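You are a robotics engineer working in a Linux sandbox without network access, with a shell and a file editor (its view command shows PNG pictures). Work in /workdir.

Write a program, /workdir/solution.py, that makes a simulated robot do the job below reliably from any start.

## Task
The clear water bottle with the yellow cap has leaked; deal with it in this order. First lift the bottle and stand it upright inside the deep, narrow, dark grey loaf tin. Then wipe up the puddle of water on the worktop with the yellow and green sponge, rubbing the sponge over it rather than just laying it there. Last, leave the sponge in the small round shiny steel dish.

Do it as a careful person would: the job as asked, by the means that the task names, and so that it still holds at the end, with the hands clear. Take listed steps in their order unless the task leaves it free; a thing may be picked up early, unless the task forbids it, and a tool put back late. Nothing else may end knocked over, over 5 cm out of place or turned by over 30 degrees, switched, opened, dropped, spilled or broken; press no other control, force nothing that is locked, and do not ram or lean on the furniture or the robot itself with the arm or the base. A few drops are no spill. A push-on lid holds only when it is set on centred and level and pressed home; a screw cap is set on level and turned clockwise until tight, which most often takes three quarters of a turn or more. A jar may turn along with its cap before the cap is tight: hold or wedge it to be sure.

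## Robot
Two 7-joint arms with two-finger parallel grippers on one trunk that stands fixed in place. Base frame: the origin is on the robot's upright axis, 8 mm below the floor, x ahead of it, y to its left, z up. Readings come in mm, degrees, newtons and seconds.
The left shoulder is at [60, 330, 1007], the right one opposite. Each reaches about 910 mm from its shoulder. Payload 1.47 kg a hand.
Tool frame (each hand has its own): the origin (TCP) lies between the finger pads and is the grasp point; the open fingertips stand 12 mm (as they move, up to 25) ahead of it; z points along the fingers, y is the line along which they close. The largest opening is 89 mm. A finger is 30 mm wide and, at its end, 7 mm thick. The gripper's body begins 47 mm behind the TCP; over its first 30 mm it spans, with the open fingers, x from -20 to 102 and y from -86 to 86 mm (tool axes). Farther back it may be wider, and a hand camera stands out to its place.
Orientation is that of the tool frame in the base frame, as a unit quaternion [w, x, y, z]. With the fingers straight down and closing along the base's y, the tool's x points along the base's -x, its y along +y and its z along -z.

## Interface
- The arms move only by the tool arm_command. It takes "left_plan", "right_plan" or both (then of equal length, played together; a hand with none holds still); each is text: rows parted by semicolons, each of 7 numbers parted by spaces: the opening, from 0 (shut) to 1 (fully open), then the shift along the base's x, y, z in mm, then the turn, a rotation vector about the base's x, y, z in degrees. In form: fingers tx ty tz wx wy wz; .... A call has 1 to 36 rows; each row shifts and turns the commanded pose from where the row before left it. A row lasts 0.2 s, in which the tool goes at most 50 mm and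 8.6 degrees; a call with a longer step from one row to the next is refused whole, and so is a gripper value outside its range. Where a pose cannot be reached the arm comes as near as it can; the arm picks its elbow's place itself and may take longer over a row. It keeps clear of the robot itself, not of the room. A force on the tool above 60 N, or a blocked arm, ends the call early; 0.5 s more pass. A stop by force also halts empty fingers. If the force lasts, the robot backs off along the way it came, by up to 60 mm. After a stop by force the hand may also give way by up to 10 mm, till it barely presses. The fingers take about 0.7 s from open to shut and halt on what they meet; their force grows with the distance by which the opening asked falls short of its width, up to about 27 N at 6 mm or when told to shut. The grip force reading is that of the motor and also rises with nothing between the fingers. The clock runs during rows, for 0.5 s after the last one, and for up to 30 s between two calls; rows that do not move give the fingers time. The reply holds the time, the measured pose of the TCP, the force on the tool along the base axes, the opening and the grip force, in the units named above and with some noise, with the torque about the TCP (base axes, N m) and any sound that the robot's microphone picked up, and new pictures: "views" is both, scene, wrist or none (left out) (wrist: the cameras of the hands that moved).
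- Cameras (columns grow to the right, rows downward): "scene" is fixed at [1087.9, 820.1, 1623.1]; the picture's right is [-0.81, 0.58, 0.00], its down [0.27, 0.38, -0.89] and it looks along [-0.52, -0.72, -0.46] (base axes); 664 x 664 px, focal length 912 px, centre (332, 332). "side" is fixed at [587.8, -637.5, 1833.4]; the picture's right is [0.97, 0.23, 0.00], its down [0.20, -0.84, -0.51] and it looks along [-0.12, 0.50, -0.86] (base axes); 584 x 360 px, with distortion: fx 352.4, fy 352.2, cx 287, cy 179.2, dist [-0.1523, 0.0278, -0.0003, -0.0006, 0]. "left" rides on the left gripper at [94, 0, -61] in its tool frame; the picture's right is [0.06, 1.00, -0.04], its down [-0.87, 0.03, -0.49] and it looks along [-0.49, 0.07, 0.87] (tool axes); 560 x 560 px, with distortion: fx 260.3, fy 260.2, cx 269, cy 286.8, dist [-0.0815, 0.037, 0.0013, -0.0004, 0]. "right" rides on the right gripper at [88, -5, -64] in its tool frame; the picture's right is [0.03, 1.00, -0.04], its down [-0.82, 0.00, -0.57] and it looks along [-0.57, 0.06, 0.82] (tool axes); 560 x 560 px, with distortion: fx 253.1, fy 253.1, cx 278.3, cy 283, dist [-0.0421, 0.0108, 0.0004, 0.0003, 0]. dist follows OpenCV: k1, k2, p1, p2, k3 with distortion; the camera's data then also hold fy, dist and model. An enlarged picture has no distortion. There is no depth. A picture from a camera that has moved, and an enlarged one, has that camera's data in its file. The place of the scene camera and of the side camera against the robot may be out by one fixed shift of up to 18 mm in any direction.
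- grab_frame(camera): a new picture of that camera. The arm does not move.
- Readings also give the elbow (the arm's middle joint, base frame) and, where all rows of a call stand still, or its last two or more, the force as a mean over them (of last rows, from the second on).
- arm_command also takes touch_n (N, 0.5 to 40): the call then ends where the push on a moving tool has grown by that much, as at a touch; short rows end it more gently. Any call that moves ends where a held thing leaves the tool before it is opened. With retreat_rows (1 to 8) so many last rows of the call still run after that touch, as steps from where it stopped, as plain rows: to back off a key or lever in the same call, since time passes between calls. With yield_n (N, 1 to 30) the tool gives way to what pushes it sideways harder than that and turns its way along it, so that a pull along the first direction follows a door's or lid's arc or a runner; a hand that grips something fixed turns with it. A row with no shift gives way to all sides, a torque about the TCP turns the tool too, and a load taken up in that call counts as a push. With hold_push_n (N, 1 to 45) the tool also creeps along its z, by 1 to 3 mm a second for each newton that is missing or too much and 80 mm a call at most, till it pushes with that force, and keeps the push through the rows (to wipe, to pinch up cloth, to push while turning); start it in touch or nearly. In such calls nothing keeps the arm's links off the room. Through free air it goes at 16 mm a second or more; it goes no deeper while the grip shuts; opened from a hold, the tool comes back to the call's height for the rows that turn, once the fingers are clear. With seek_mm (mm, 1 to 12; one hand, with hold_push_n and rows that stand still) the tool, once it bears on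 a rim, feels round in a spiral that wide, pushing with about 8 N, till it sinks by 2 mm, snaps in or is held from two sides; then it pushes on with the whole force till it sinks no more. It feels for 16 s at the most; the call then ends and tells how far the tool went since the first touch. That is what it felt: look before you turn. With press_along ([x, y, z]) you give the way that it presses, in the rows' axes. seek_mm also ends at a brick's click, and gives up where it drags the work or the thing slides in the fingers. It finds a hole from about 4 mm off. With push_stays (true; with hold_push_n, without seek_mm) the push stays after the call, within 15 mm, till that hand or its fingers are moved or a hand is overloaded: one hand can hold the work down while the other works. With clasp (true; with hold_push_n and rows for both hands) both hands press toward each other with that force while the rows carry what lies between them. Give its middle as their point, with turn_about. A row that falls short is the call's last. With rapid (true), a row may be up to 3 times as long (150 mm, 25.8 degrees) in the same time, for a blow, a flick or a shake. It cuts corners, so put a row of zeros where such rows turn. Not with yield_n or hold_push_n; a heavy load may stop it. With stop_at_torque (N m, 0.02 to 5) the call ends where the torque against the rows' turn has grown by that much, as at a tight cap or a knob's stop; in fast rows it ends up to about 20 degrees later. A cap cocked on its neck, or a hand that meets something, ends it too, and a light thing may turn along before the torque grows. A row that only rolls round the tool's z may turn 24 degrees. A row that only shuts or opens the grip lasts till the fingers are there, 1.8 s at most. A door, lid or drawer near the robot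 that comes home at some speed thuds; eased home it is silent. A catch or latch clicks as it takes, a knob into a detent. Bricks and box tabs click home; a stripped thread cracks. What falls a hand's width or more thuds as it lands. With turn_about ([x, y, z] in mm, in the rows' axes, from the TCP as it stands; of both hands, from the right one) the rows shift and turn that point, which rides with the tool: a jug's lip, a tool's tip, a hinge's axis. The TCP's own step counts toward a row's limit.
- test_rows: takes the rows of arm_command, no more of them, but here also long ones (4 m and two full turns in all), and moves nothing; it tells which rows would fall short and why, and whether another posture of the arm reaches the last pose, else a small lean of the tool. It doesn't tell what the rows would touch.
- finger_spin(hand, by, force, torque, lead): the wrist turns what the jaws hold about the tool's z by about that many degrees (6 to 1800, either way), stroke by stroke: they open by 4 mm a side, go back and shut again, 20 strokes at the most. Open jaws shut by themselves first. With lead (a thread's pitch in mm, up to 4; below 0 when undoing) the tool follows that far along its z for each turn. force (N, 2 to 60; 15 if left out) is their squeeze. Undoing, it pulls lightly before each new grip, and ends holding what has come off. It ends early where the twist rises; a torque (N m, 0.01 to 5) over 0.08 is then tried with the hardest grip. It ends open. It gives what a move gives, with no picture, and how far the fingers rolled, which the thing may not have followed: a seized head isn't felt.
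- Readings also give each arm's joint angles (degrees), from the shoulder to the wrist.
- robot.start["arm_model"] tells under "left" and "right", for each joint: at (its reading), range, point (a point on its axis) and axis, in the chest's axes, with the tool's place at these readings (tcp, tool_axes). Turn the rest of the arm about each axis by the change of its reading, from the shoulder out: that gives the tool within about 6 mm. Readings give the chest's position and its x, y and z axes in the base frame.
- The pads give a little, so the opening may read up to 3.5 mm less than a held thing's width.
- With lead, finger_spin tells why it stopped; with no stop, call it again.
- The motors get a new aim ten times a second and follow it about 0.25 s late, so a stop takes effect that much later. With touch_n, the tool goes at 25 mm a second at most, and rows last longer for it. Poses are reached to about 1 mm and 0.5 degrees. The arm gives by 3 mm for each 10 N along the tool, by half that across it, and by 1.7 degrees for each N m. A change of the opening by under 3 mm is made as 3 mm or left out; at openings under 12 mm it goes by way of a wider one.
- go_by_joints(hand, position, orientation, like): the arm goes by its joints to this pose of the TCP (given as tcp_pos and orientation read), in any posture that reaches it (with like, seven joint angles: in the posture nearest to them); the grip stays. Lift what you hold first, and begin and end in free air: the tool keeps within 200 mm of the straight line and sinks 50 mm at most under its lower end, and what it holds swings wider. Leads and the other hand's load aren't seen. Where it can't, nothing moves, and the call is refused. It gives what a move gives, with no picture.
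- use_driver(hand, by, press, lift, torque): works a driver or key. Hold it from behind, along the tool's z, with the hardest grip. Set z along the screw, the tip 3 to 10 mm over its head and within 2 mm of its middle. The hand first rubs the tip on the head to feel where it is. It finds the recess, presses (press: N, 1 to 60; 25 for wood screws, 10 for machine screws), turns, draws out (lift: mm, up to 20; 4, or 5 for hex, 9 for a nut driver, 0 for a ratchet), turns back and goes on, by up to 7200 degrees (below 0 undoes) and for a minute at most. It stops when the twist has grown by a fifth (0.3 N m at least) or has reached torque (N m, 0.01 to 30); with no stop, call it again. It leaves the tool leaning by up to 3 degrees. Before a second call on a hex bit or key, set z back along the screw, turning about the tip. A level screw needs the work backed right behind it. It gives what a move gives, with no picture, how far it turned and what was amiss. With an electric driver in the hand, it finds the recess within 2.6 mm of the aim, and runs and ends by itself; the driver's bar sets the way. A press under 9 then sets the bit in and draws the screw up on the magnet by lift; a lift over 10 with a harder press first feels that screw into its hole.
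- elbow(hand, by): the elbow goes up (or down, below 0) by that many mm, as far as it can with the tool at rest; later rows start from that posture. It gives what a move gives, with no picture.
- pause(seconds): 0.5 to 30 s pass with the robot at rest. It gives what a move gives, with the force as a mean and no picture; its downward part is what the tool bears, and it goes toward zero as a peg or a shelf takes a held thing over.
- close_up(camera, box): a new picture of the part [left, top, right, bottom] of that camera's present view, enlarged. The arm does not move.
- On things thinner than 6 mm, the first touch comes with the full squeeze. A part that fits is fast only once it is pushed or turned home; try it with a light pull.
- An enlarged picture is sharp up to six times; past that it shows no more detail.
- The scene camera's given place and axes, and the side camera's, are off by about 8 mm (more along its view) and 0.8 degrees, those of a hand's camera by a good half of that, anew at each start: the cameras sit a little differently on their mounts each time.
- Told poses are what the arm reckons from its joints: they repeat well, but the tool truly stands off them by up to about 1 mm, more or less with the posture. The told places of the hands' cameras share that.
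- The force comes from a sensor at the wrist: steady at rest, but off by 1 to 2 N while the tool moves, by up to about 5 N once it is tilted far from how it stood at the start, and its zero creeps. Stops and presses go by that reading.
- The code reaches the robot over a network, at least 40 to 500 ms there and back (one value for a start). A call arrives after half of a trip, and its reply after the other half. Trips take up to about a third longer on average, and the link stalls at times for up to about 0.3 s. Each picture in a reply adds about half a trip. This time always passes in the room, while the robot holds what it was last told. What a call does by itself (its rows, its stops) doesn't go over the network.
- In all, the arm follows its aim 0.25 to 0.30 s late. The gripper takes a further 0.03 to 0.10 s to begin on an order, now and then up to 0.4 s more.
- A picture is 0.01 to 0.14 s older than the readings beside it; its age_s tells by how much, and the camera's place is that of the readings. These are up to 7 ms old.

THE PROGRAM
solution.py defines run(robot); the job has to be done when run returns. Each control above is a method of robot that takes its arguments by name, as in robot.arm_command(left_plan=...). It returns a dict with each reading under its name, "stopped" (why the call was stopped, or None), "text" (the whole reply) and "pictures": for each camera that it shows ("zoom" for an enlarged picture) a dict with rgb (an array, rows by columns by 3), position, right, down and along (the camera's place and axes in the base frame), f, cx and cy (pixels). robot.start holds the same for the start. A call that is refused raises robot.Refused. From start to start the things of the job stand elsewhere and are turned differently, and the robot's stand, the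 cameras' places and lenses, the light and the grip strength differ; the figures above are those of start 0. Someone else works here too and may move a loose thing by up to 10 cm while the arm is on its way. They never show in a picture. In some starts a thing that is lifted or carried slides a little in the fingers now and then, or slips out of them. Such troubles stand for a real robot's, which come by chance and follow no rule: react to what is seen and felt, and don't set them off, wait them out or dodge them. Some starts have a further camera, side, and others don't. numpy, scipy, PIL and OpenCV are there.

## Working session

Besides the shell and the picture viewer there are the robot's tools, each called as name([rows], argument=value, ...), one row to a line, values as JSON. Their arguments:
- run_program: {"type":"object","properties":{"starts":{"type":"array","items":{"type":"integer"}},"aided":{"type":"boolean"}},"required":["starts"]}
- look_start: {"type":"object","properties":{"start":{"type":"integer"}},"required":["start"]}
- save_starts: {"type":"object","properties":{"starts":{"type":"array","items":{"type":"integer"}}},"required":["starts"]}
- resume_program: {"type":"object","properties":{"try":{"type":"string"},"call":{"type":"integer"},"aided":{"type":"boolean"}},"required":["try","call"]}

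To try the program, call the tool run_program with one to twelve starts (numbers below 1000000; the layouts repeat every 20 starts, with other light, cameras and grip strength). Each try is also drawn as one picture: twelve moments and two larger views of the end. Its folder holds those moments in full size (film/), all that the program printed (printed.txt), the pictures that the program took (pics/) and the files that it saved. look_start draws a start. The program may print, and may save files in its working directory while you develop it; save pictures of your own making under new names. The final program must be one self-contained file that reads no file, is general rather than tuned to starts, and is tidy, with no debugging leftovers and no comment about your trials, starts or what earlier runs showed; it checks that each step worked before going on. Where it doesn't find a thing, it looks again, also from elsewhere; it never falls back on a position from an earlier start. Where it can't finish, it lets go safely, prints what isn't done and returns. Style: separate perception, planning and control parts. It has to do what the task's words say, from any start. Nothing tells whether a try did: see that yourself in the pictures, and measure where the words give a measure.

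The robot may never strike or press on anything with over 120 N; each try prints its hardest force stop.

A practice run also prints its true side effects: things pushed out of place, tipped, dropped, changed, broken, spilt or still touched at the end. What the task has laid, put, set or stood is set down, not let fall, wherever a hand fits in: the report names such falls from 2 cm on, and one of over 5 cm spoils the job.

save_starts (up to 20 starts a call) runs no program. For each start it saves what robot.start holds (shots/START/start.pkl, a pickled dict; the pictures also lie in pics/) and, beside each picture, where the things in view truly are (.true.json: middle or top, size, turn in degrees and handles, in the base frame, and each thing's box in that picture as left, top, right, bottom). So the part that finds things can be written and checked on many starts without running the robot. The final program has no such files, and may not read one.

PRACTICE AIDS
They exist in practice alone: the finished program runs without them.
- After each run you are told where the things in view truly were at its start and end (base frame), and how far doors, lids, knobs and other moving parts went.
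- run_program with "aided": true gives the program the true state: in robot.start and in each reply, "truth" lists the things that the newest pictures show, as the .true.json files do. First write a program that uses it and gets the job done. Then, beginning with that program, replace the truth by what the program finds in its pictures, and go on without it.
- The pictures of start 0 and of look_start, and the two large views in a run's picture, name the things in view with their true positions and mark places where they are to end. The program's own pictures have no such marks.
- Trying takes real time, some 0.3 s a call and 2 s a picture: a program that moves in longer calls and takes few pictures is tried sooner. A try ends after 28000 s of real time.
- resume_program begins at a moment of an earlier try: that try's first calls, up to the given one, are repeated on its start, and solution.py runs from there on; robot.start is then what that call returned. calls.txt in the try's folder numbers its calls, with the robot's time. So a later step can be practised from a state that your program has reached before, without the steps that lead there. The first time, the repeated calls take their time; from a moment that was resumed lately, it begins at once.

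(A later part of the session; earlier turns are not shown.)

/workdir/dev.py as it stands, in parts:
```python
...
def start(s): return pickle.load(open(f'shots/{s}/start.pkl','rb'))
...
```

View /workdir/v/o.png

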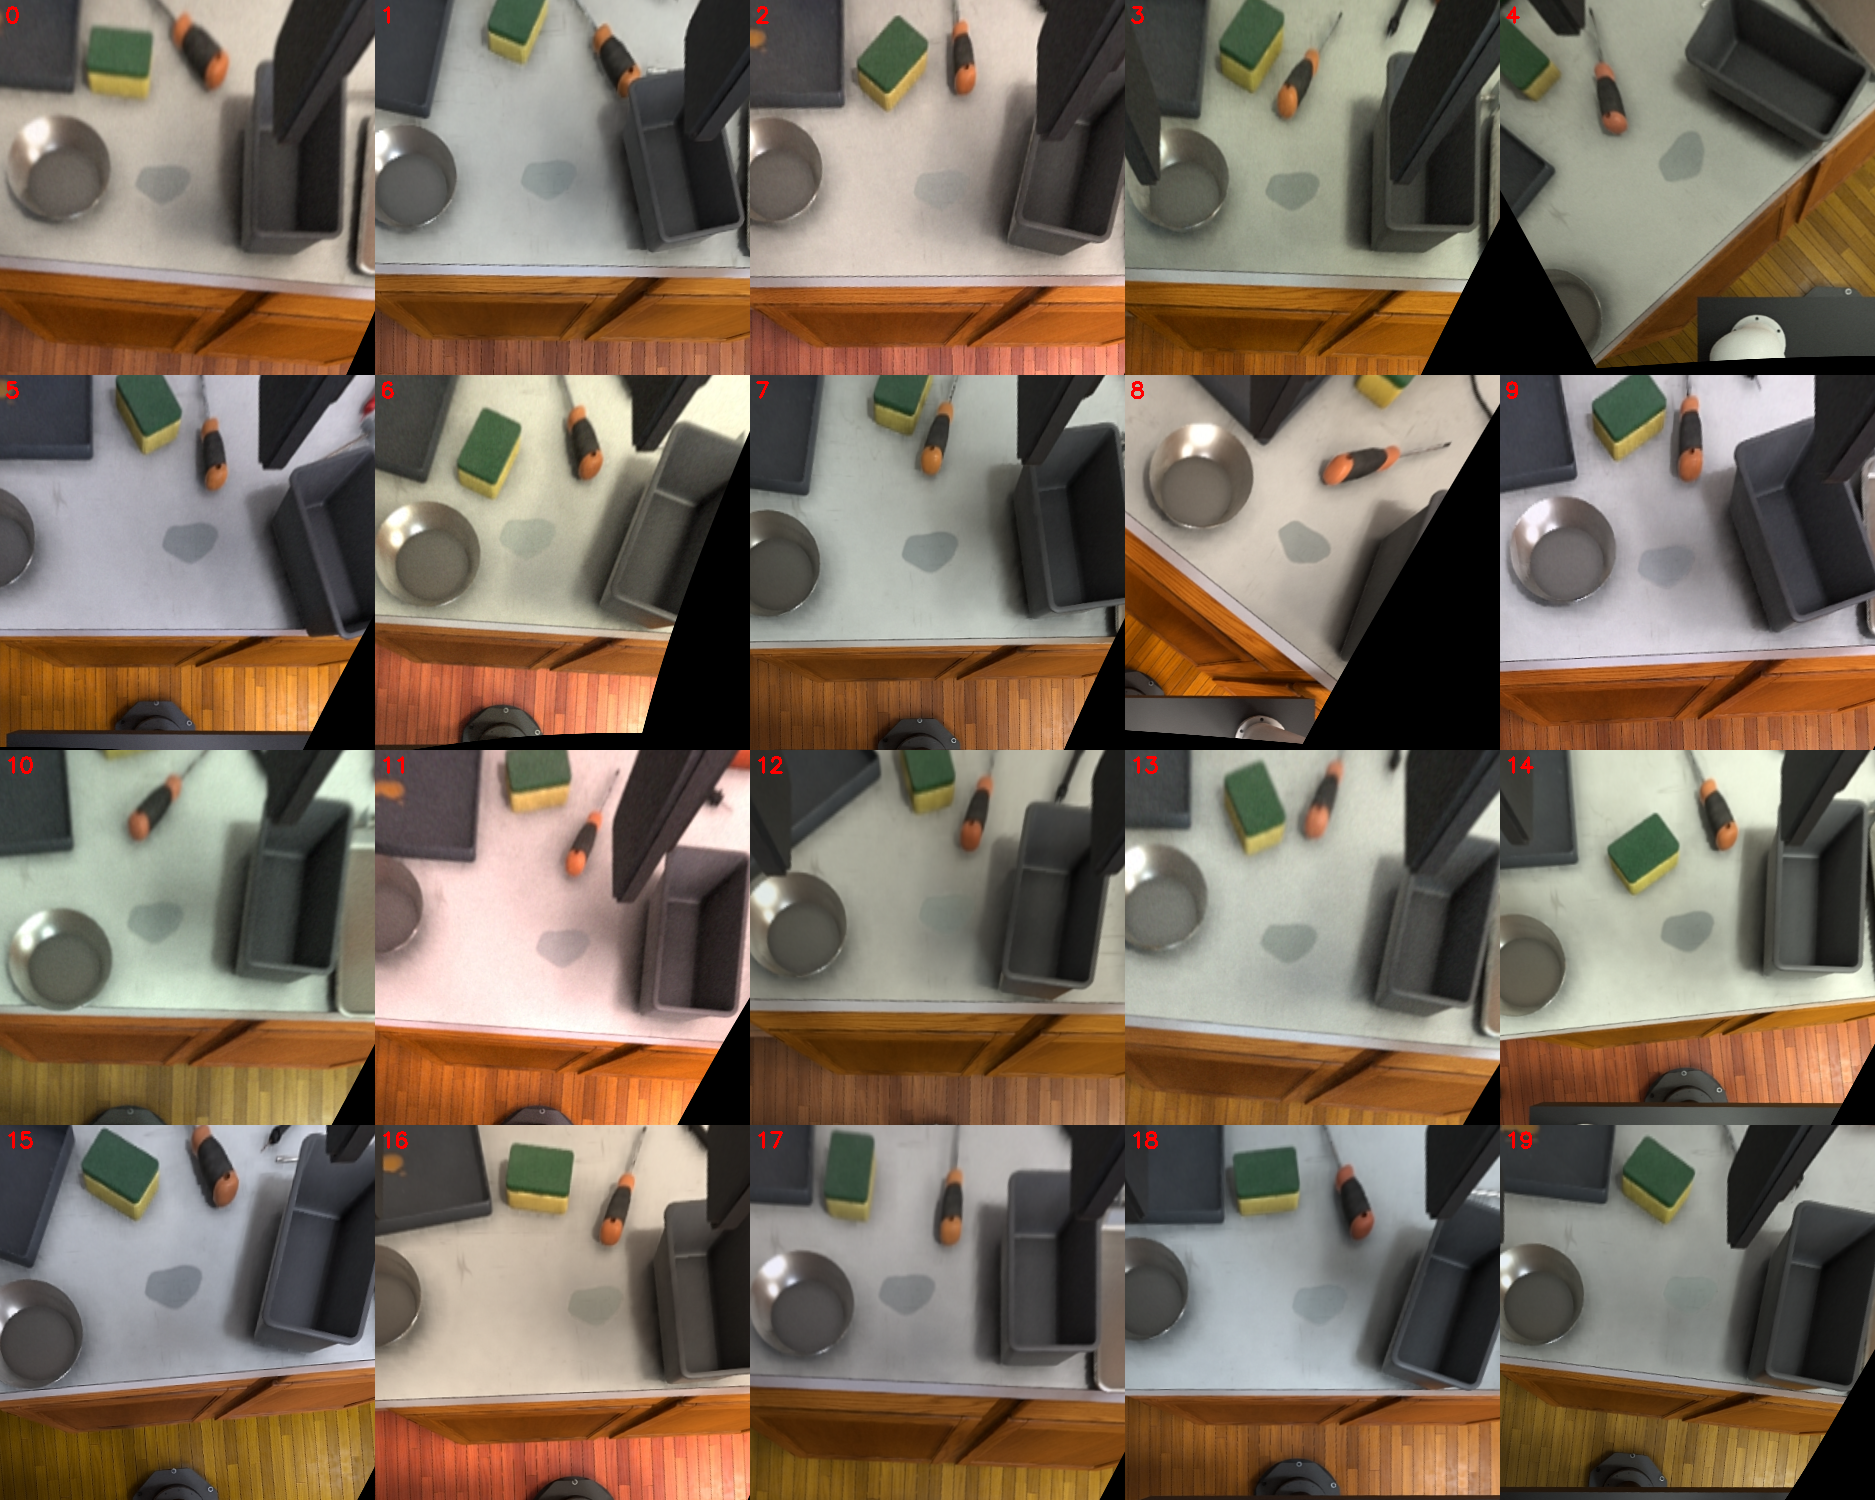

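```bash
cd /workdir; cat > lib0.py <<'E'
import numpy as np, pickle
from scipy.spatial.transform import Rotation as Rot, Slerp
def quat(q): return Rot.from_quat([q[1],q[2],q[3],q[0]])
def tool(yaw,lean=0):
    return Rot.from_euler('z',yaw,degrees=True)*Rot.from_euler('y',-lean,degrees=True)*Rot.from_euler('x',180,degrees=True)
class Arm:
    def __init__(s,robot,hand): s.r=robot;s.h=hand;s.last=robot.start
    def p(s): return np.array(s.last[s.h+'_tcp_pos'])
    def R(s): return quat(s.last[s.h+'_orientation'])
    g=1.0
    def rows(s,rows,**k):
        for i in range(0,len(rows),36):
            kk=dict(k)
            if i+36<len(rows): kk.pop('views',None)
            s.last=s.r.arm_command(**{s.h+'_plan':';'.join(' '.join('%.3f'%v for v in r) for r in rows[i:i+36])},**kk)
            if s.last['stopped']: break
        L=s.last;h=s.h
        print(L['time'],h,L[h+'_tcp_pos'],'F',L[h+'_ft_force'],'T',L[h+'_torque'],'o',L[h+'_opening'],'gf',L[h+'_grip_force'],L[h+'_joint angles'],L['stopped'])
        return s.last
    def go(s,p,R=None,v=40,**k):
        d=np.array(p,float)-s.p(); w=np.zeros(3) if R is None else (R*s.R().inv()).as_rotvec(degrees=True)
        n=int(max(1,np.ceil(np.linalg.norm(d)/v),np.ceil(np.linalg.norm(w)/8)))
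        return s.rows([[s.g,*(d/n),*(w/n)]]*n,**k)
    def grip(s,g,n=2,**k):
        s.g=g; return s.rows([[g,0,0,0,0,0,0]]*n,**k)
def things(rep):
    t=rep.get('truth')
    return t
E
cat lib0.py > solution.py; cat >> solution.py <<'E'
def run(robot):
    print(robot.start['truth'])
    tr=robot.start['truth']
    if isinstance(tr,dict): tr=tr['things']
    T={t['name']:t for t in tr}
    R=Arm(robot,'right');L=Arm(robot,'left')
    cap=np.array(T['lid']['centre']);top=T['lid']['foot_top_z'][1];z0=T['loaf tin']['foot_top_z'][0]
    r=robot.test_rows(right_plan='1 200 -300 0 0 0 0;1 600 0 0 0 0 0');print({k:v for k,v in r.items()})
    R.go([cap[0],cap[1],1260],tool(90),views='wrist')
    print(R.last['text'])
    R.go([cap[0],cap[1],top+40],views='wrist')
    R.grip(0.62)
    R.go([cap[0],cap[1],top-8],v=15,views='both')
    R.grip(0,views='both')
    robot.close_up(camera='scene',box=[90,160,200,270])
    R.go(R.p()+[0,0,20],v=10)
    r=robot.pause(seconds=0.5);print(r['text'])
    R.go(R.p()+[0,0,80],v=20,views='both')
    tin=T['loaf tin']['centre']
    R.go([tin[0],tin[1],R.p()[2]],v=30,views='both')
    R.go([tin[0],tin[1],top+10],v=20)
    R.go([tin[0],tin[1],top-30],v=3,touch_n=3)
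    print(R.last['text'])
    R.grip(0.7,views='both')
    R.go(R.p()+[0,0,130],views='both')
    R.go([400,-350,1260])
    sp=np.array(T['sponge']['centre'])
    L.last=R.last
    L.go([600,100,1200],tool(-96,15),views='wrist')
    L.go([sp[0],sp[1],1050],tool(-96,25),views='wrist')
    r=robot.test_rows(left_plan='1 0 0 -105 0 0 0');print(r['text'])
    L.go([sp[0],sp[1],z0+32],v=15,views='both')
    for o in (66,60,56,52,48):
        L.grip(o/89,3)
    robot.close_up(camera='scene',box=[130,440,300,610])
    L.go(L.p()+[0,0,60],v=15,views='both')
    L.go([570,18,z0+90],tool(-10,25),views='both')
    L.go([570,18,z0+45],v=15)
    L.go([570,18,z0+15],v=2,touch_n=3,views='both')
    g=L.g
    for k in range(3):
        L.rows([[g,8,0,0,0,0,0]]*3+[[g,-8,0,0,0,0,0]]*6+[[g,8,0,0,0,0,0]]*3,hold_push_n=5,press_along=[0,0,-1],views='both')
        print(L.last['text'])
        p=L.p()
        L.go(p+[0,0,150],views='both')
        robot.close_up(camera='scene',box=[240,410,360,530])
        L.go(p+[0,0,15]);L.go(p-[0,0,15],v=2,touch_n=3)
    L.go(L.p()+[0,0,70])
    d=T['steel parts dish']['centre']
    L.go([d[0],d[1],z0+100],views='both')
    L.go([d[0],d[1],z0+20],v=3,touch_n=3,views='both')
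    L.grip(0.85,views='both')
    L.go(L.p()+[0,0,200],views='both')
E
```

```text
(no output)
```

run_program(starts=[0], aided=true)

```text
start 0: the program ran to its end; ended at 92 s after 50 calls; force stops 0; side effects: sponge was laid on the spill, not wiped over it; picture: runs/002_start0/film.png
truly, at the start (base frame, mm): water bottle middle [544.0, -491.0, 1021.0], turned 51.0 degrees; loaf tin middle [559.0, -154.0, 956.0], turned -1.0 degrees; sponge middle [743.0, 88.0, 939.0]; steel parts dish middle [569.0, 178.0, 938.0], turned 178.0 degrees; lid middle [544.0, -491.0, 1112.0], turned 51.0 degrees
truly, at the end (base frame, mm): water bottle middle [559.0, -155.0, 1020.0], turned 51.0 degrees; loaf tin middle [560.0, -154.0, 956.0], turned -1.0 degrees; sponge middle [743.0, 88.0, 939.0]; steel parts dish middle [516.0, 96.0, 938.0], turned 177.0 degrees; lid middle [559.0, -155.0, 1112.0], turned 51.0 degrees; baking tray middle [533.0, -473.0, 932.0], turned -95.0 degrees; cross screwdriver middle [807.0, -2.0, 939.0], turned 37.0 degrees; enamel broiler pan middle [828.0, 301.0, 933.0], turned -95.0 degrees
truly, parts that move: tool drawer slides from 0 (shut) to 400 (open) mm: 0 at the start, 0 to 0 on the way, 0 at the end; multimeter dial turns from 0 (shut) to 120 (open) degrees: 0 at the start, 0 to 0 on the way, 0 at the end
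, 36.5] stopped in row 11 (left hand): the force on the tool changed by as much as was asked; the commanded pose now lies on the row's line, as far along as the tool got
74.6 left [566.8, 13.7, 949.5] F [-4.3, 1.3, 6.0] T [-0.03, 0.03, -0.01] o 48.4 gf 1.1 [39.6, 11.4, -5.8, 114.3, -16.5, 32.3, 36.5] None
time: 74.6
left_tcp_pos: [566.8, 13.7, 949.5]
left_orientation: [0.02, 0.973, -0.085, 0.215]
left_ft_force: [-4.3, 1.3, 6.0]
left_torque: [-0.03, 0.03, -0.01]
left_opening: 48.4
left_grip_force: 1.1
left_joint angles: [39.6, 11.4, -5.8, 114.3, -16.5, 32.3, 36.5]
left_elbow: [148.1, 264.0, 1284.0]
right_tcp_pos: [399.2, -349.0, 1259.9]
right_orientation: [0.003, 0.674, 0.739, 0.002]
right_ft_force: [-0.1, -0.2, 0.1]
right_torque: [0.03, -0.02, 0.0]
right_opening: 62.4
right_grip_force: 0.0
right_joint angles: [71.5, -27.6, -44.8, 81.1, -21.8, 117.2, -75.6]
right_elbow: [63.0, -439.0, 1283.9]
left joints allow a turn about the tool's z of: [220.0, -190.0]
chest position: [-0.2, -0.2, 1007.0]
chest axes: [[1.0, 0.0, 0.0002], [0.0, 1.0, 0.0], [-0.0002, 0.0, 1.0]]
76.3 left [567.9, 14.2, 1095.0] F [0.1, 0.6, -1.0] T [-0.12, -0.06, -0.05] o 48.0 gf 0.1 [38.8, 5.6, -3.9, 97.6, -12.1, 54.4, 30.1] None
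78.3 left [566.3, 13.7, 965.1] F [-0.1, 0.7, -0.6] T [-0.12, -0.05, -0.06] o 48.0 gf 0.0 [38.2, 10.2, -4.1, 113.3, -16.5, 34.6, 36.2] None
81.1 left [567.3, 13.5, 949.5] F [-0.2, 0.5, 0.2] T [-0.08, -0.08, -0.03] o 48.0 gf 0.4 [38.1, 11.5, -4.2, 114.2, -17.2, 32.4, 37.0] stopped in row 11 (left hand): the force on the tool changed by as much as was asked; the commanded pose now lies on the row's line, as far along as the tool got
82.4 left [566.6, 14.5, 1019.1] F [-0.2, 0.8, -0.3] T [-0.14, -0.06, -0.06] o 48.0 gf 0.2 [37.7, 7.2, -3.1, 108.0, -14.4, 42.6, 33.4] None
84.0 left [569.2, 177.7, 1022.0] F [-0.3, 0.6, -0.5] T [-0.13, -0.08, -0.06] o 48.0 gf 0.1 [28.4, -6.6, -10.6, 124.1, -6.8, 37.5, 12.0] None
88.3 left [570.2, 177.2, 978.5] F [0.0, 0.8, 0.3] T [-0.13, -0.04, -0.06] o 48.0 gf 0.1 [27.9, -3.6, -10.5, 128.4, -7.1, 30.3, 12.7] stopped in row 17 (left hand): the force on the tool changed by as much as was asked; the commanded pose now lies on the row's line, as far along as the tool got
90.0 left [570.0, 177.1, 978.4] F [-0.1, 0.5, -0.5] T [-0.11, -0.06, -0.04] o 76.0 gf 0.0 [27.9, -3.6, -10.5, 128.4, -7.1, 30.3, 12.8] None
92.1 left [569.5, 177.4, 1177.7] F [0.1, 0.4, -1.0] T [-0.09, -0.07, -0.04] o 76.0 gf 0.0 [27.4, -7.4, -8.6, 99.3, -5.2, 63.5, 9.8] None
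```

```bash
cd /workdir; ls runs/002_start0 runs/002_start0/pics | head -50; grep -v -E '^(left|right|chest|time)' runs/002_start0/printed.txt | cut -c1-330 | sed 's/the force on the tool changed.*/TOUCH/' | tail -n +2 | head -42; sed -n 2p runs/002_start0/printed.txt
```

```text
runs/002_start0:
calls.txt
film
film.png
pics
printed.txt
solution.py

runs/002_start0/pics:
000_left.json
000_left.png
000_right.json
000_right.png
000_scene.json
000_scene.png
000_side.json
000_side.png
002_right.json
002_right.png
003_right.json
003_right.png
006_right.json
006_right.png
006_scene.json
006_scene.png
007_right.json
007_right.png
007_scene.json
007_scene.png
008_zoom.json
008_zoom.png
011_right.json
011_right.png
011_scene.json
011_scene.png
012_right.json
012_right.png
012_scene.json
012_scene.png
015_right.json
015_right.png
015_scene.json
015_scene.png
016_right.json
016_right.png
016_scene.json
016_scene.png
018_left.json
018_left.png
020_left.json
{'stopped': None, 'text': 'right hand would fall short: row 2 (row 2: joint 7 at its end (1 is at the shoulder); short by 585.0 mm and 0.0 degrees; no clear posture reaches the last pose from here)', 'right hand would fall short': 'row 2 (row 2: joint 7 at its end (1 is at the shoulder); short by 585.0 mm and 0.0 degrees; no cle
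3.6 right [532.1, -474.5, 1256.0] F [0.1, -0.1, -0.2] T [0.01, 0.0, 0.01] o 88.8 gf 0.1 [-4.8, 33.9, -49.9, 20.7, 34.1, 130.5, -120.9] None
5.2 right [543.6, -490.3, 1159.6] F [0.2, 0.1, 0.2] T [-0.01, 0.01, 0.0] o 88.8 gf 0.0 [31.6, 19.3, -66.0, 71.9, 17.8, 99.6, -125.4] None
6.8 right [543.8, -490.4, 1159.4] F [0.0, 0.0, -0.1] T [0.0, -0.01, 0.01] o 54.9 gf 0.0 [31.7, 19.2, -66.0, 72.0, 17.7, 99.5, -125.3] None
8.2 right [543.9, -490.4, 1111.1] F [0.2, -0.1, -0.1] T [0.03, 0.01, 0.0] o 54.9 gf 0.0 [37.6, 15.0, -66.4, 84.2, 13.7, 89.6, -123.4] None
9.9 right [543.9, -490.2, 1111.1] F [-0.3, 0.0, 0.0] T [0.03, -0.01, 0.0] o 29.6 gf 27.1 [37.7, 15.0, -66.4, 84.3, 13.7, 89.5, -123.4] None
11.4 right [544.4, -491.0, 1130.6] F [0.0, -0.1, -4.6] T [0.03, -0.02, 0.0] o 29.6 gf 26.9 [36.3, 17.1, -67.6, 79.5, 15.8, 93.6, -124.7] None
14.1 right [544.9, -489.9, 1211.2] F [0.1, -0.1, -4.5] T [0.02, 0.0, 0.0] o 29.6 gf 26.6 [17.6, 25.6, -61.2, 52.3, 24.2, 112.7, -126.5] None
17.4 right [559.6, -155.2, 1210.8] F [0.1, -0.6, -3.9] T [0.07, 0.02, -0.01] o 29.6 gf 26.6 [45.0, 30.9, -55.3, 41.6, 28.1, 116.5, -87.9] None
19.3 right [557.8, -153.8, 1129.2] F [-0.2, 0.1, -4.1] T [-0.05, -0.05, 0.01] o 29.6 gf 26.9 [66.7, 21.0, -62.6, 74.5, 18.7, 95.0, -87.9] None
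21.7 right [559.2, -154.2, 1110.5] F [0.1, 0.1, -2.8] T [-0.01, 0.01, 0.01] o 29.6 gf 27.4 [67.9, 20.1, -62.3, 78.6, 17.7, 91.6, -87.7] stopped in row 9 (right hand): TOUCH
stopped in row 9 (right hand): TOUCH
23.1 right [558.6, -153.8, 1110.7] F [0.2, 0.0, 0.0] T [0.0, 0.01, 0.01] o 62.4 gf 0.0 [68.1, 20.0, -62.4, 78.8, 17.6, 91.5, -87.6] None
24.8 right [559.4, -153.7, 1224.6] F [0.2, 0.1, 0.1] T [-0.01, 0.04, -0.01] o 62.4 gf 0.0 [35.1, 35.6, -51.1, 27.2, 32.8, 123.4, -85.7] None
27.9 right [399.4, -349.0, 1259.7] F [0.0, -0.2, -0.1] T [0.02, -0.02, 0.01] o 62.4 gf 0.0 [71.6, -27.7, -44.8, 81.1, -21.8, 117.3, -75.5] None
30.9 left [591.9, 100.1, 1200.4] F [-0.1, 0.3, -0.5] T [-0.08, -0.02, 0.02] o 88.8 gf 0.1 [17.9, 39.7, -6.5, 21.3, 21.0, 115.9, -75.4] None
32.2 left [633.3, 97.3, 1157.3] F [0.0, 0.3, -0.6] T [-0.1, -0.01, -0.01] o 88.8 gf 0.0 [15.0, 44.0, -2.5, 23.1, 20.6, 109.3, -77.1] None
every row is in reach
36.0 left [720.6, 90.2, 991.8] F [0.3, 0.6, -0.8] T [-0.15, 0.03, -0.02] o 88.8 gf 0.1 [13.2, 63.7, 3.4, 16.8, 14.4, 96.1, -80.7] None
37.6 left [720.6, 90.2, 991.7] F [0.3, 0.6, -0.8] T [-0.15, 0.03, -0.02] o 66.0 gf 0.1 [13.3, 63.7, 3.3, 16.9, 14.5, 96.1, -80.7] None
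38.9 left [720.6, 90.2, 991.7] F [0.3, 0.7, -0.8] T [-0.16, 0.03, -0.02] o 60.1 gf 0.1 [13.3, 63.7, 3.3, 16.9, 14.5, 96.1, -80.7] None
40.2 left [720.6, 90.2, 991.7] F [0.4, 0.5, -0.7] T [-0.13, 0.04, -0.03] o 56.0 gf 0.1 [13.3, 63.7, 3.3, 16.9, 14.5, 96.1, -80.7] None
41.7 left [720.6, 90.2, 991.7] F [0.3, 0.5, -0.8] T [-0.13, 0.03, -0.03] o 52.0 gf 0.1 [13.3, 63.7, 3.3, 16.9, 14.5, 96.1, -80.7] None
43.2 left [720.6, 90.2, 991.7] F [0.4, 0.6, -0.8] T [-0.15, 0.03, -0.02] o 48.0 gf 0.0 [13.3, 63.7, 3.3, 16.9, 14.5, 96.1, -80.7] None
44.5 left [719.1, 91.1, 998.7] F [0.1, 0.5, -0.8] T [-0.13, 0.0, -0.01] o 48.0 gf 0.0 [13.1, 61.9, 3.4, 19.1, 14.4, 95.8, -80.8] None
47.7 left [569.7, 19.3, 1011.5] F [0.2, 1.3, -0.8] T [-0.2, -0.03, -0.09] o 48.0 gf 0.1 [44.2, 7.4, -10.7, 109.3, -13.1, 40.8, 32.3] None
49.2 left [569.7, 17.5, 968.2] F [-0.9, 0.4, -0.1] T [-0.07, -0.14, -0.02] o 48.0 gf 0.1 [43.9, 10.1, -10.6, 113.2, -14.2, 34.3, 34.0] None
52.1 left [569.9, 16.9, 949.4] F [-0.4, 0.7, 0.1] T [-0.12, -0.1, -0.05] o 48.0 gf 0.7 [43.8, 11.6, -10.7, 114.3, -14.7, 31.9, 34.8] stopped in row 11 (left hand): TOUCH
55.4 left [569.0, 16.3, 949.5] F [-4.1, 1.0, 6.3] T [-0.04, 0.01, -0.02] o 48.4 gf 1.1 [43.4, 11.6, -10.2, 114.4, -14.7, 31.9, 34.9] None
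57.1 left [569.6, 17.7, 1095.5] F [0.2, 0.5, -1.1] T [-0.11, -0.05, -0.06] o 48.0 gf 0.1 [42.6, 5.5, -8.4, 97.7, -11.3, 54.3, 29.3] None
59.0 left [569.3, 15.9, 965.0] F [0.0, 0.4, -0.2] T [-0.09, -0.02, -0.05] o 48.0 gf 0.1 [41.8, 10.4, -8.3, 113.2, -15.1, 34.1, 34.9] None
61.9 left [569.6, 15.6, 949.5] F [-0.1, 0.9, -0.3] T [-0.09, -0.07, -0.04] o 48.0 gf 0.1 [41.7, 11.6, -8.3, 114.2, -15.6, 32.1, 35.6] stopped in row 11 (left hand): TOUCH
64.9 left [568.7, 14.6, 949.5] F [-4.3, 1.1, 6.2] T [0.01, 0.01, 0.0] o 48.4 gf 1.3 [41.4, 11.6, -7.9, 114.2, -15.7, 32.1, 35.7] None
66.6 left [569.1, 16.0, 1095.5] F [-0.3, 0.5, -1.0] T [-0.1, -0.11, -0.05] o 48.0 gf 0.1 [40.6, 5.6, -6.0, 97.6, -11.6, 54.4, 29.6] None
68.6 left [569.7, 15.4, 964.6] F [-0.4, 0.6, -0.3] T [-0.11, -0.09, -0.05] o 48.0 gf 0.0 [39.8, 10.5, -6.1, 113.0, -15.7, 34.4, 35.3] None
71.5 left [568.0, 13.7, 949.6] F [-0.4, 0.7, -0.1] T [-0.07, -0.1, -0.03] o 48.0 gf 1.0 [39.9, 11.6, -6.1, 114.1, -16.5, 32.4, 36.5] stopped in row 11 (left hand): TOUCH
74.6 left [566.8, 13.7, 949.5] F [-4.3, 1.3, 6.0] T [-0.03, 0.03, -0.01] o 48.4 gf 1.1 [39.6, 11.4, -5.8, 114.3, -16.5, 32.3, 36.5] None
76.3 left [567.9, 14.2, 1095.0] F [0.1, 0.6, -1.0] T [-0.12, -0.06, -0.05] o 48.0 gf 0.1 [38.8, 5.6, -3.9, 97.6, -12.1, 54.4, 30.1] None
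78.3 left [566.3, 13.7, 965.1] F [-0.1, 0.7, -0.6] T [-0.12, -0.05, -0.06] o 48.0 gf 0.0 [38.2, 10.2, -4.1, 113.3, -16.5, 34.6, 36.2] None
81.1 left [567.3, 13.5, 949.5] F [-0.2, 0.5, 0.2] T [-0.08, -0.08, -0.03] o 48.0 gf 0.4 [38.1, 11.5, -4.2, 114.2, -17.2, 32.4, 37.0] stopped in row 11 (left hand): TOUCH
82.4 left [566.6, 14.5, 1019.1] F [-0.2, 0.8, -0.3] T [-0.14, -0.06, -0.06] o 48.0 gf 0.2 [37.7, 7.2, -3.1, 108.0, -14.4, 42.6, 33.4] None
84.0 left [569.2, 177.7, 1022.0] F [-0.3, 0.6, -0.5] T [-0.13, -0.08, -0.06] o 48.0 gf 0.1 [28.4, -6.6, -10.6, 124.1, -6.8, 37.5, 12.0] None
{'stopped': None, 'text': 'right hand would fall short: row 2 (row 2: joint 7 at its end (1 is at the shoulder); short by 585.0 mm and 0.0 degrees; no clear posture reaches the last pose from here)', 'right hand would fall short': 'row 2 (row 2: joint 7 at its end (1 is at the shoulder); short by 585.0 mm and 0.0 degrees; no clear posture reaches the last pose from here)', 'truth': [{'name': 'water bottle', 'centre': [544.0, -491.0, 1021.0], 'size': [61.0, 61.0, 189.0], 'yaw': 51.0, 'tilt': 0, 'foot_top_z': [926.0, 1115.0]}, {'name': 'loaf tin', 'centre': [559.0, -154.0, 956.0], 'size': [238.0, 124.0, 67.0], 'yaw': -1.0, 'tilt': 0, 'foot_top_z': [922.0, 989.0]}, {'name': 'sponge', 'centre': [743.0, 88.0, 939.0], 'corners': [[768.0, 40.0, 925.0], [777.0, 129.0, 925.0], [717.0, 135.0, 939.0], [708.0, 46.0, 951.0]], 'top_z': 954.0}, {'name': 'steel parts dish', 'centre': [569.0, 178.0, 938.0], 'size': [154.0, 150.0, 32.0], 'yaw': 178.0, 'tilt': 0, 'foot_top_z': [922.0, 954.0]}, {'name': 'lid', 'centre': [544.0, -491.0, 1112.0], 'size': [30.0, 30.0, 12.0], 'yaw': 51.0, 'tilt': 0, 'foot_top_z': [1106.0, 1119.0]}], 'pictures': {}}
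```

View /workdir/runs/002_start0/film.png

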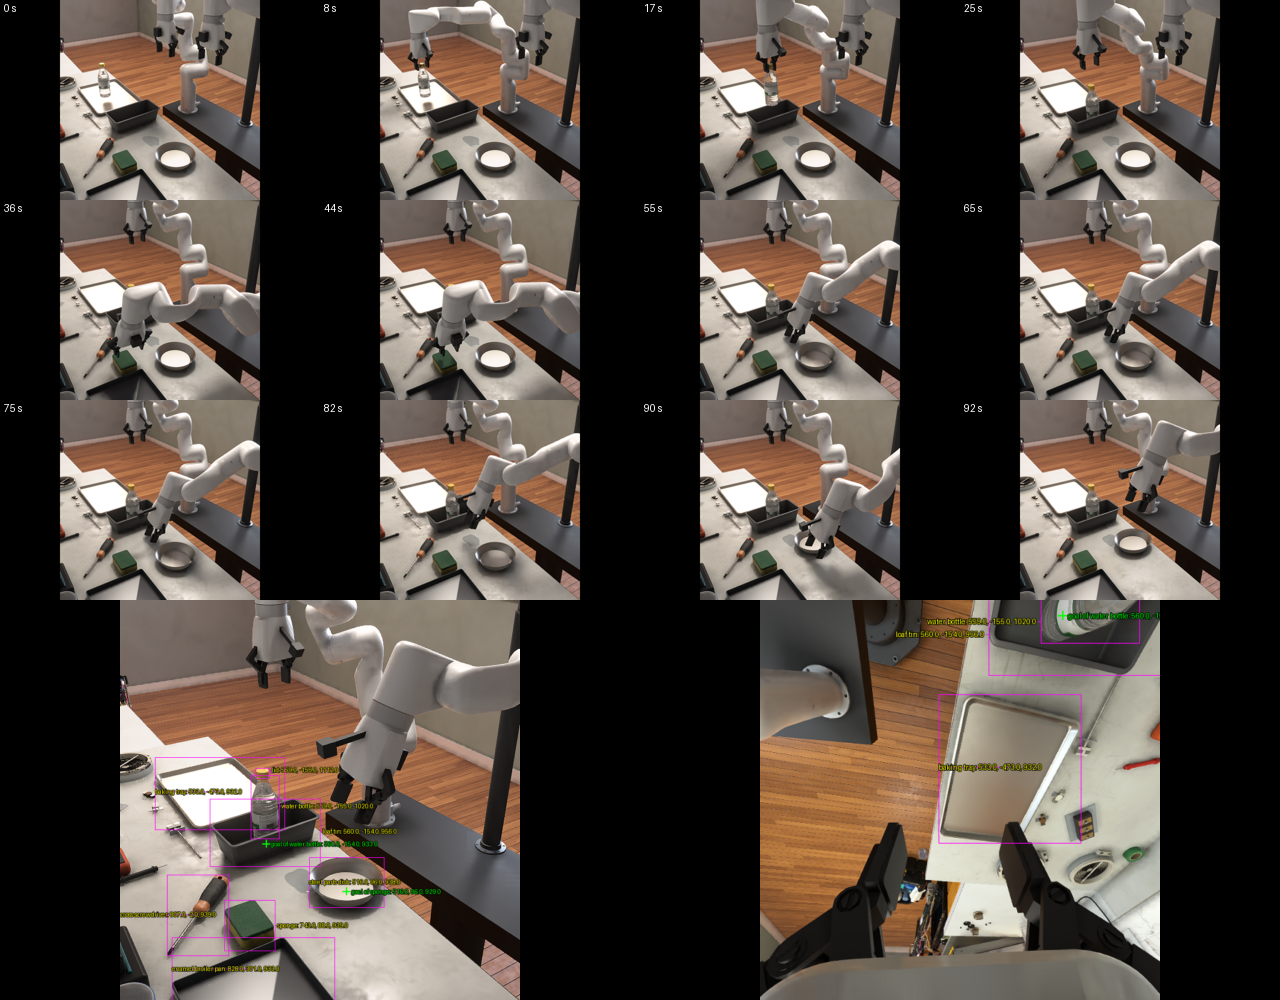

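```bash
cd /workdir; cat >> lib0.py <<'E'
def tool3(yaw,pitch=0,roll=0):
    return Rot.from_euler('ZXY',[yaw,roll,-pitch],degrees=True)*Rot.from_euler('x',180,degrees=True)
def stretch(S,p,R):
    z=R.as_matrix()[:,2];F=np.array(p)-247*z-S;a=F@z;r=np.linalg.norm(F-a*z)
    return np.hypot(a,r-76)
def project(p,P):
    R=np.array([p['right'],p['down'],p['along']],float)
    q=(np.asarray(P,float)-np.asarray(p['position']))@R.T
    return np.array([p['f']*q[0]/q[2]+p['cx'],p['f']*q[1]/q[2]+p['cy']]),p['f']/q[2]
def zoom(robot,P,half):
    uv,s=project(robot.start['pictures']['scene'],P);h=half*s
    r=robot.close_up(camera='scene',box=[int(np.clip(v,0,663)) for v in (uv[0]-h,uv[1]-h,uv[0]+h,uv[1]+h)])
    print([t for t in r['truth'] if t['name']=='sponge'])
def wrap(a): return (a+180)%360-180
E
cat lib0.py > solution.py; cat >> solution.py <<'E'
def run(robot):
    T={t['name']:t for t in robot.start['truth']}
    R=Arm(robot,'right');L=Arm(robot,'left')
    z0=T['loaf tin']['foot_top_z'][0]
    R.go([330,-330,1260],tool(120))
    sp=np.array(T['sponge']['centre']);c=np.array(T['sponge']['corners'])[:,:2]
    e=max([c[1]-c[0],c[2]-c[1]],key=np.linalg.norm);yaw=np.degrees(np.arctan2(e[1],e[0]))
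    S=np.array([60,330,1007.]);az=np.degrees(np.arctan2(*(sp-S)[1::-1]))
    if abs(wrap(yaw-az))>90: yaw=wrap(yaw+180)
    best=min(((p*p+9*r*r,p,r) for p in range(0,41,2) for r in range(-24,25,2) if stretch(S,[sp[0],sp[1],z0+35],tool3(yaw,p,r))<642))
    _,pitch,roll=best;print(yaw,az,best)
    Rg=tool3(yaw,pitch,roll);M=Rg.as_matrix()
    low=max(-(M@[x,y,19])[2] for x in(-15,15) for y in(-33,33))
    pud=[481,112] if sp[0]<700 else [522,2]
    L.go([480,150,1150],tool(-110,0))
    L.go([sp[0],sp[1],z0+low+6]-130*M[:,2],Rg,views='wrist')
    L.grip(0.9)
    L.go([sp[0],sp[1],z0+low+(9 if pitch==0 else 4)],v=15,views='both')
    for o in (66,60,56,52,48,44):
        L.grip(o/89,3)
    zoom(robot,L.p(),80)
    L.go(L.p()-30*M[:,2]+[0,0,30],v=15,views='both')
    zoom(robot,L.p(),80)
    L.go([*pud,z0+100],tool3(-30,pitch,roll),views='both')
    L.go([*pud,z0+low+20],v=15)
    L.go([*pud,z0+low-3],v=2,touch_n=2,views='both')
    zoom(robot,L.p(),80)
    g=L.g
    for k in range(4):
        if k: L.rows([[g,0,8,0,0,0,0]]*3+[[g,0,-8,0,0,0,0]]*6+[[g,0,8,0,0,0,0]]*3,hold_push_n=2+k*1.5,press_along=[0,0,-1],views='wrist')
        zoom(robot,L.p(),80)
        p=L.p()
        L.go(p+[0,0,120])
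        zoom(robot,[*pud,z0],80)
        L.go(p+[0,0,15]);L.go(p-[0,0,15],v=2,touch_n=2)
    L.go(L.p()+[0,0,70],views='both')
    d=[t for t in L.last['truth'] if 'dish' in t['name']][0]['centre']
    L.go([d[0],d[1],z0+100],views='both')
    L.go([d[0],d[1],z0+20],v=3,touch_n=2,views='both')
    L.grip(0.8,views='both')
    L.go(L.p()+[0,0,200],views='both')
E
cat > show.sh <<'E'
grep -v -E '^(left|right|chest|time)' $1/printed.txt | sed 's/the force on the tool changed.*/TOUCH/' | cut -c1-${2:-260}
E
```

```text
(no output)
```

run_program(starts=[34,10], aided=true)

```text
start 34: the program ran to its end; ended at 73 s after 46 calls; force stops 0; side effects: none; picture: runs/003_start34/film.png
truly, at the start (base frame, mm): water bottle middle [544.0, -348.0, 1004.0], turned -49.0 degrees; loaf tin middle [507.0, -61.0, 939.0], turned -2.0 degrees; sponge middle [590.0, 181.0, 923.0]; steel parts dish middle [412.0, 373.0, 923.0], turned -68.0 degrees; lid middle [544.0, -348.0, 1093.0], turned -49.0 degrees; oven temperature sensor middle [667.0, -142.0, 913.0], turned -84.0 degrees; baking tray middle [537.0, -380.0, 916.0], turned -84.0 degrees; cross screwdriver middle [705.0, 84.0, 922.0], turned 21.0 degrees
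truly, at the end (base frame, mm): water bottle middle [544.0, -348.0, 1004.0], turned -49.0 degrees; loaf tin middle [507.0, -61.0, 939.0], turned -2.0 degrees; sponge middle [413.0, 374.0, 927.0]; steel parts dish middle [412.0, 373.0, 923.0], turned -68.0 degrees; lid middle [544.0, -348.0, 1093.0], turned -49.0 degrees; enamel broiler pan middle [683.0, 444.0, 918.0], turned -86.0 degrees; baking tray middle [537.0, -380.0, 916.0], turned -84.0 degrees
truly, parts that move: spares drawer slides from 0 (shut) to 400 (open) mm: 0 at the start, 0 to 0 on the way, 0 at the end
entre': [482.0, 111.0, 1037.0], 'corners': [[535.0, 117.0, 1024.0], [461.0, 160.0, 1024.0], [429.0, 106.0, 1024.0], [504.0, 63.0, 1024.0]], 'top_z': 1054.0}]
48.8 left [481.9, 110.4, 951.1] F [-0.5, -0.1, 0.1] T [0.0, -0.07, 0.0] o 45.6 gf 7.5 [82.6, 3.7, -56.2, 117.2, 3.7, 60.8, -5.6] None
51.2 left [482.2, 110.3, 938.5] F [-0.2, -0.4, 1.6] T [0.03, -0.07, -0.01] o 45.9 gf 7.9 [84.3, 5.3, -58.2, 118.4, 5.4, 58.8, -6.9] stopped in row 9 (left hand): the force on the tool changed by as much as was asked; the commanded pose now lies on the row's line, as far along as the tool got
54.3 left [482.9, 108.7, 934.9] F [-0.1, -2.6, 5.1] T [0.0, -0.01, 0.0] o 45.9 gf 8.5 [82.4, 5.5, -56.3, 118.8, 5.7, 58.0, -7.1] None
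[{'name': 'sponge', 'centre': [483.0, 108.0, 923.0], 'corners': [[536.0, 113.0, 935.0], [461.0, 156.0, 935.0], [430.0, 104.0, 910.0], [506.0, 60.0, 910.0]], 'top_z': 939.0}]
56.0 left [481.6, 110.3, 1052.0] F [-0.3, -0.2, -0.1] T [0.01, -0.04, -0.01] o 45.6 gf 7.0 [81.7, -1.5, -53.6, 104.0, -1.1, 76.9, -2.0] None
[{'name': 'sponge', 'centre': [482.0, 110.0, 1035.0], 'corners': [[535.0, 115.0, 1022.0], [461.0, 159.0, 1022.0], [429.0, 105.0, 1023.0], [504.0, 62.0, 1023.0]], 'top_z': 1052.0}]
57.4 left [483.7, 109.0, 950.1] F [-0.5, 0.0, 0.3] T [0.0, -0.07, 0.0] o 45.6 gf 7.3 [78.6, 4.2, -52.2, 116.8, 3.9, 60.8, -5.7] None
59.6 left [482.6, 108.7, 939.5] F [-0.4, -0.2, 1.1] T [0.04, -0.06, -0.01] o 45.6 gf 7.4 [78.3, 4.8, -51.9, 118.1, 4.6, 59.0, -6.1] stopped in row 8 (left hand): the force on the tool changed by as much as was asked; the commanded pose now lies on the row's line, as far along as the tool got
60.6 left [482.7, 107.9, 1010.2] F [-0.7, 0.1, -0.4] T [-0.02, -0.08, -0.01] o 45.6 gf 7.5 [78.0, -0.1, -50.4, 109.9, 0.1, 70.0, -2.7] None
63.8 left [412.6, 373.6, 1005.9] F [-0.6, -0.4, -0.1] T [0.05, -0.09, 0.0] o 45.6 gf 6.7 [56.4, -40.8, -49.7, 131.6, -30.2, 79.1, -9.2] None
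69.3 left [412.9, 373.2, 943.3] F [-0.6, -0.2, 0.9] T [0.02, -0.06, 0.01] o 45.6 gf 7.5 [56.7, -38.9, -55.6, 139.5, -33.5, 68.7, -8.6] stopped in row 24 (left hand): the force on the tool changed by as much as was asked; the commanded pose now lies on the row's line, as far along as the tool got
71.5 left [412.0, 373.6, 943.2] F [-0.6, -0.1, 0.0] T [0.02, -0.09, 0.01] o 70.7 gf 0.0 [56.5, -39.1, -55.5, 139.6, -33.5, 68.8, -8.7] None
73.3 left [412.4, 373.9, 1143.0] F [-0.5, -0.1, 0.1] T [0.02, -0.06, 0.01] o 70.7 gf 0.1 [58.6, -35.7, -43.0, 108.2, -23.5, 98.6, -12.5] None

start 10: the program ran to its end; ended at 95 s after 46 calls; force stops 0; side effects: none; picture: runs/003_start10/film.png
truly, at the start (base frame, mm): water bottle middle [455.0, -399.0, 1013.0], turned -142.0 degrees; loaf tin middle [526.0, -179.0, 947.0], turned -8.0 degrees; sponge middle [820.0, 45.0, 930.0]; steel parts dish middle [446.0, 151.0, 930.0], turned -163.0 degrees; lid middle [455.0, -399.0, 1104.0], turned -142.0 degrees
truly, at the end (base frame, mm): water bottle middle [455.0, -399.0, 1013.0], turned -142.0 degrees; loaf tin middle [526.0, -179.0, 947.0], turned -8.0 degrees; sponge middle [448.0, 153.0, 934.0]; steel parts dish middle [446.0, 151.0, 930.0], turned -163.0 degrees; lid middle [455.0, -399.0, 1104.0], turned -142.0 degrees; enamel broiler pan middle [726.0, 290.0, 925.0], turned -86.0 degrees; cross screwdriver middle [729.0, -26.0, 930.0], turned -39.0 degrees; baking tray middle [499.0, -482.0, 923.0], turned -92.0 degrees
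truly, parts that move: spare pack release button turns from 0 (shut) to 14 (open) degrees: -0 at the start, -0 to -0 on the way, -0 at the end; spares drawer slides from 0 (shut) to 400 (open) mm: 0 at the start, 0 to 0 on the way, 0 at the end
 None
[{'name': 'sponge', 'centre': [525.0, 4.0, 1045.0], 'corners': [[578.0, 11.0, 1032.0], [501.0, 52.0, 1056.0], [472.0, -3.0, 1034.0], [548.0, -44.0, 1034.0]], 'top_z': 1064.0}]
65.7 left [521.9, 1.1, 963.4] F [1.0, 0.0, 1.4] T [0.09, 0.26, -0.05] o 46.1 gf 4.8 [48.5, 1.7, -14.6, 130.4, -51.4, 12.7, 47.6] None
68.6 left [521.7, 1.0, 951.6] F [0.6, -0.1, 2.8] T [0.12, 0.21, -0.03] o 46.1 gf 5.7 [48.4, 3.1, -15.0, 130.4, -55.0, 11.4, 51.2] stopped in row 9 (left hand): the force on the tool changed by as much as was asked; the commanded pose now lies on the row's line, as far along as the tool got
71.9 left [521.8, -0.5, 947.3] F [0.5, -2.3, 5.5] T [0.11, 0.19, -0.02] o 46.4 gf 6.9 [47.7, 3.8, -14.5, 130.2, -57.2, 10.6, 53.2] None
[{'name': 'sponge', 'centre': [525.0, 1.0, 930.0], 'corners': [[578.0, 6.0, 917.0], [501.0, 49.0, 932.0], [471.0, -4.0, 917.0], [548.0, -47.0, 917.0]], 'top_z': 946.0}]
74.5 left [521.3, 0.6, 1064.0] F [0.9, -0.1, 0.5] T [0.07, 0.19, -0.03] o 46.1 gf 5.5 [49.0, -6.9, -11.1, 124.3, -32.0, 26.7, 28.0] None
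[{'name': 'sponge', 'centre': [525.0, 4.0, 1042.0], 'corners': [[578.0, 11.0, 1029.0], [501.0, 52.0, 1054.0], [472.0, -3.0, 1031.0], [548.0, -45.0, 1031.0]], 'top_z': 1061.0}]
76.9 left [522.7, 0.1, 963.3] F [1.0, 0.1, 1.5] T [0.07, 0.27, -0.04] o 46.1 gf 5.4 [44.8, 1.9, -10.9, 130.1, -51.7, 12.7, 47.8] None
79.6 left [522.1, -0.6, 951.8] F [0.7, -0.2, 2.6] T [0.13, 0.21, -0.02] o 46.1 gf 6.0 [44.8, 3.2, -11.2, 130.1, -55.3, 11.7, 51.4] stopped in row 9 (left hand): the force on the tool changed by as much as was asked; the commanded pose now lies on the row's line, as far along as the tool got
81.1 left [521.1, -0.7, 1022.0] F [0.7, -0.2, 1.3] T [0.11, 0.22, -0.02] o 46.1 gf 5.3 [45.4, -3.9, -8.8, 127.8, -37.9, 20.4, 34.3] None
83.7 left [446.6, 151.5, 1013.7] F [0.8, -0.1, 1.2] T [0.09, 0.23, -0.04] o 46.1 gf 5.4 [41.6, -34.7, -18.5, 155.6, -40.6, 20.4, 22.5] None
89.3 left [446.7, 150.9, 956.0] F [0.7, 0.1, 2.6] T [0.11, 0.22, -0.04] o 46.1 gf 5.9 [30.7, -25.4, -12.8, 159.7, -50.4, 6.2, 31.8] stopped in row 22 (left hand): the force on the tool changed by as much as was asked; the commanded pose now lies on the row's line, as far along as the tool got
91.5 left [446.8, 150.9, 956.1] F [0.7, -0.2, 1.3] T [0.11, 0.21, -0.02] o 71.2 gf 0.0 [30.7, -25.4, -12.8, 159.7, -50.4, 6.2, 31.8] None
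94.0 left [445.9, 151.3, 1155.2] F [0.5, -0.1, 1.3] T [0.07, 0.19, -0.02] o 71.2 gf 0.1 [49.2, -40.6, -16.2, 136.3, -28.6, 45.4, 12.5] None
```

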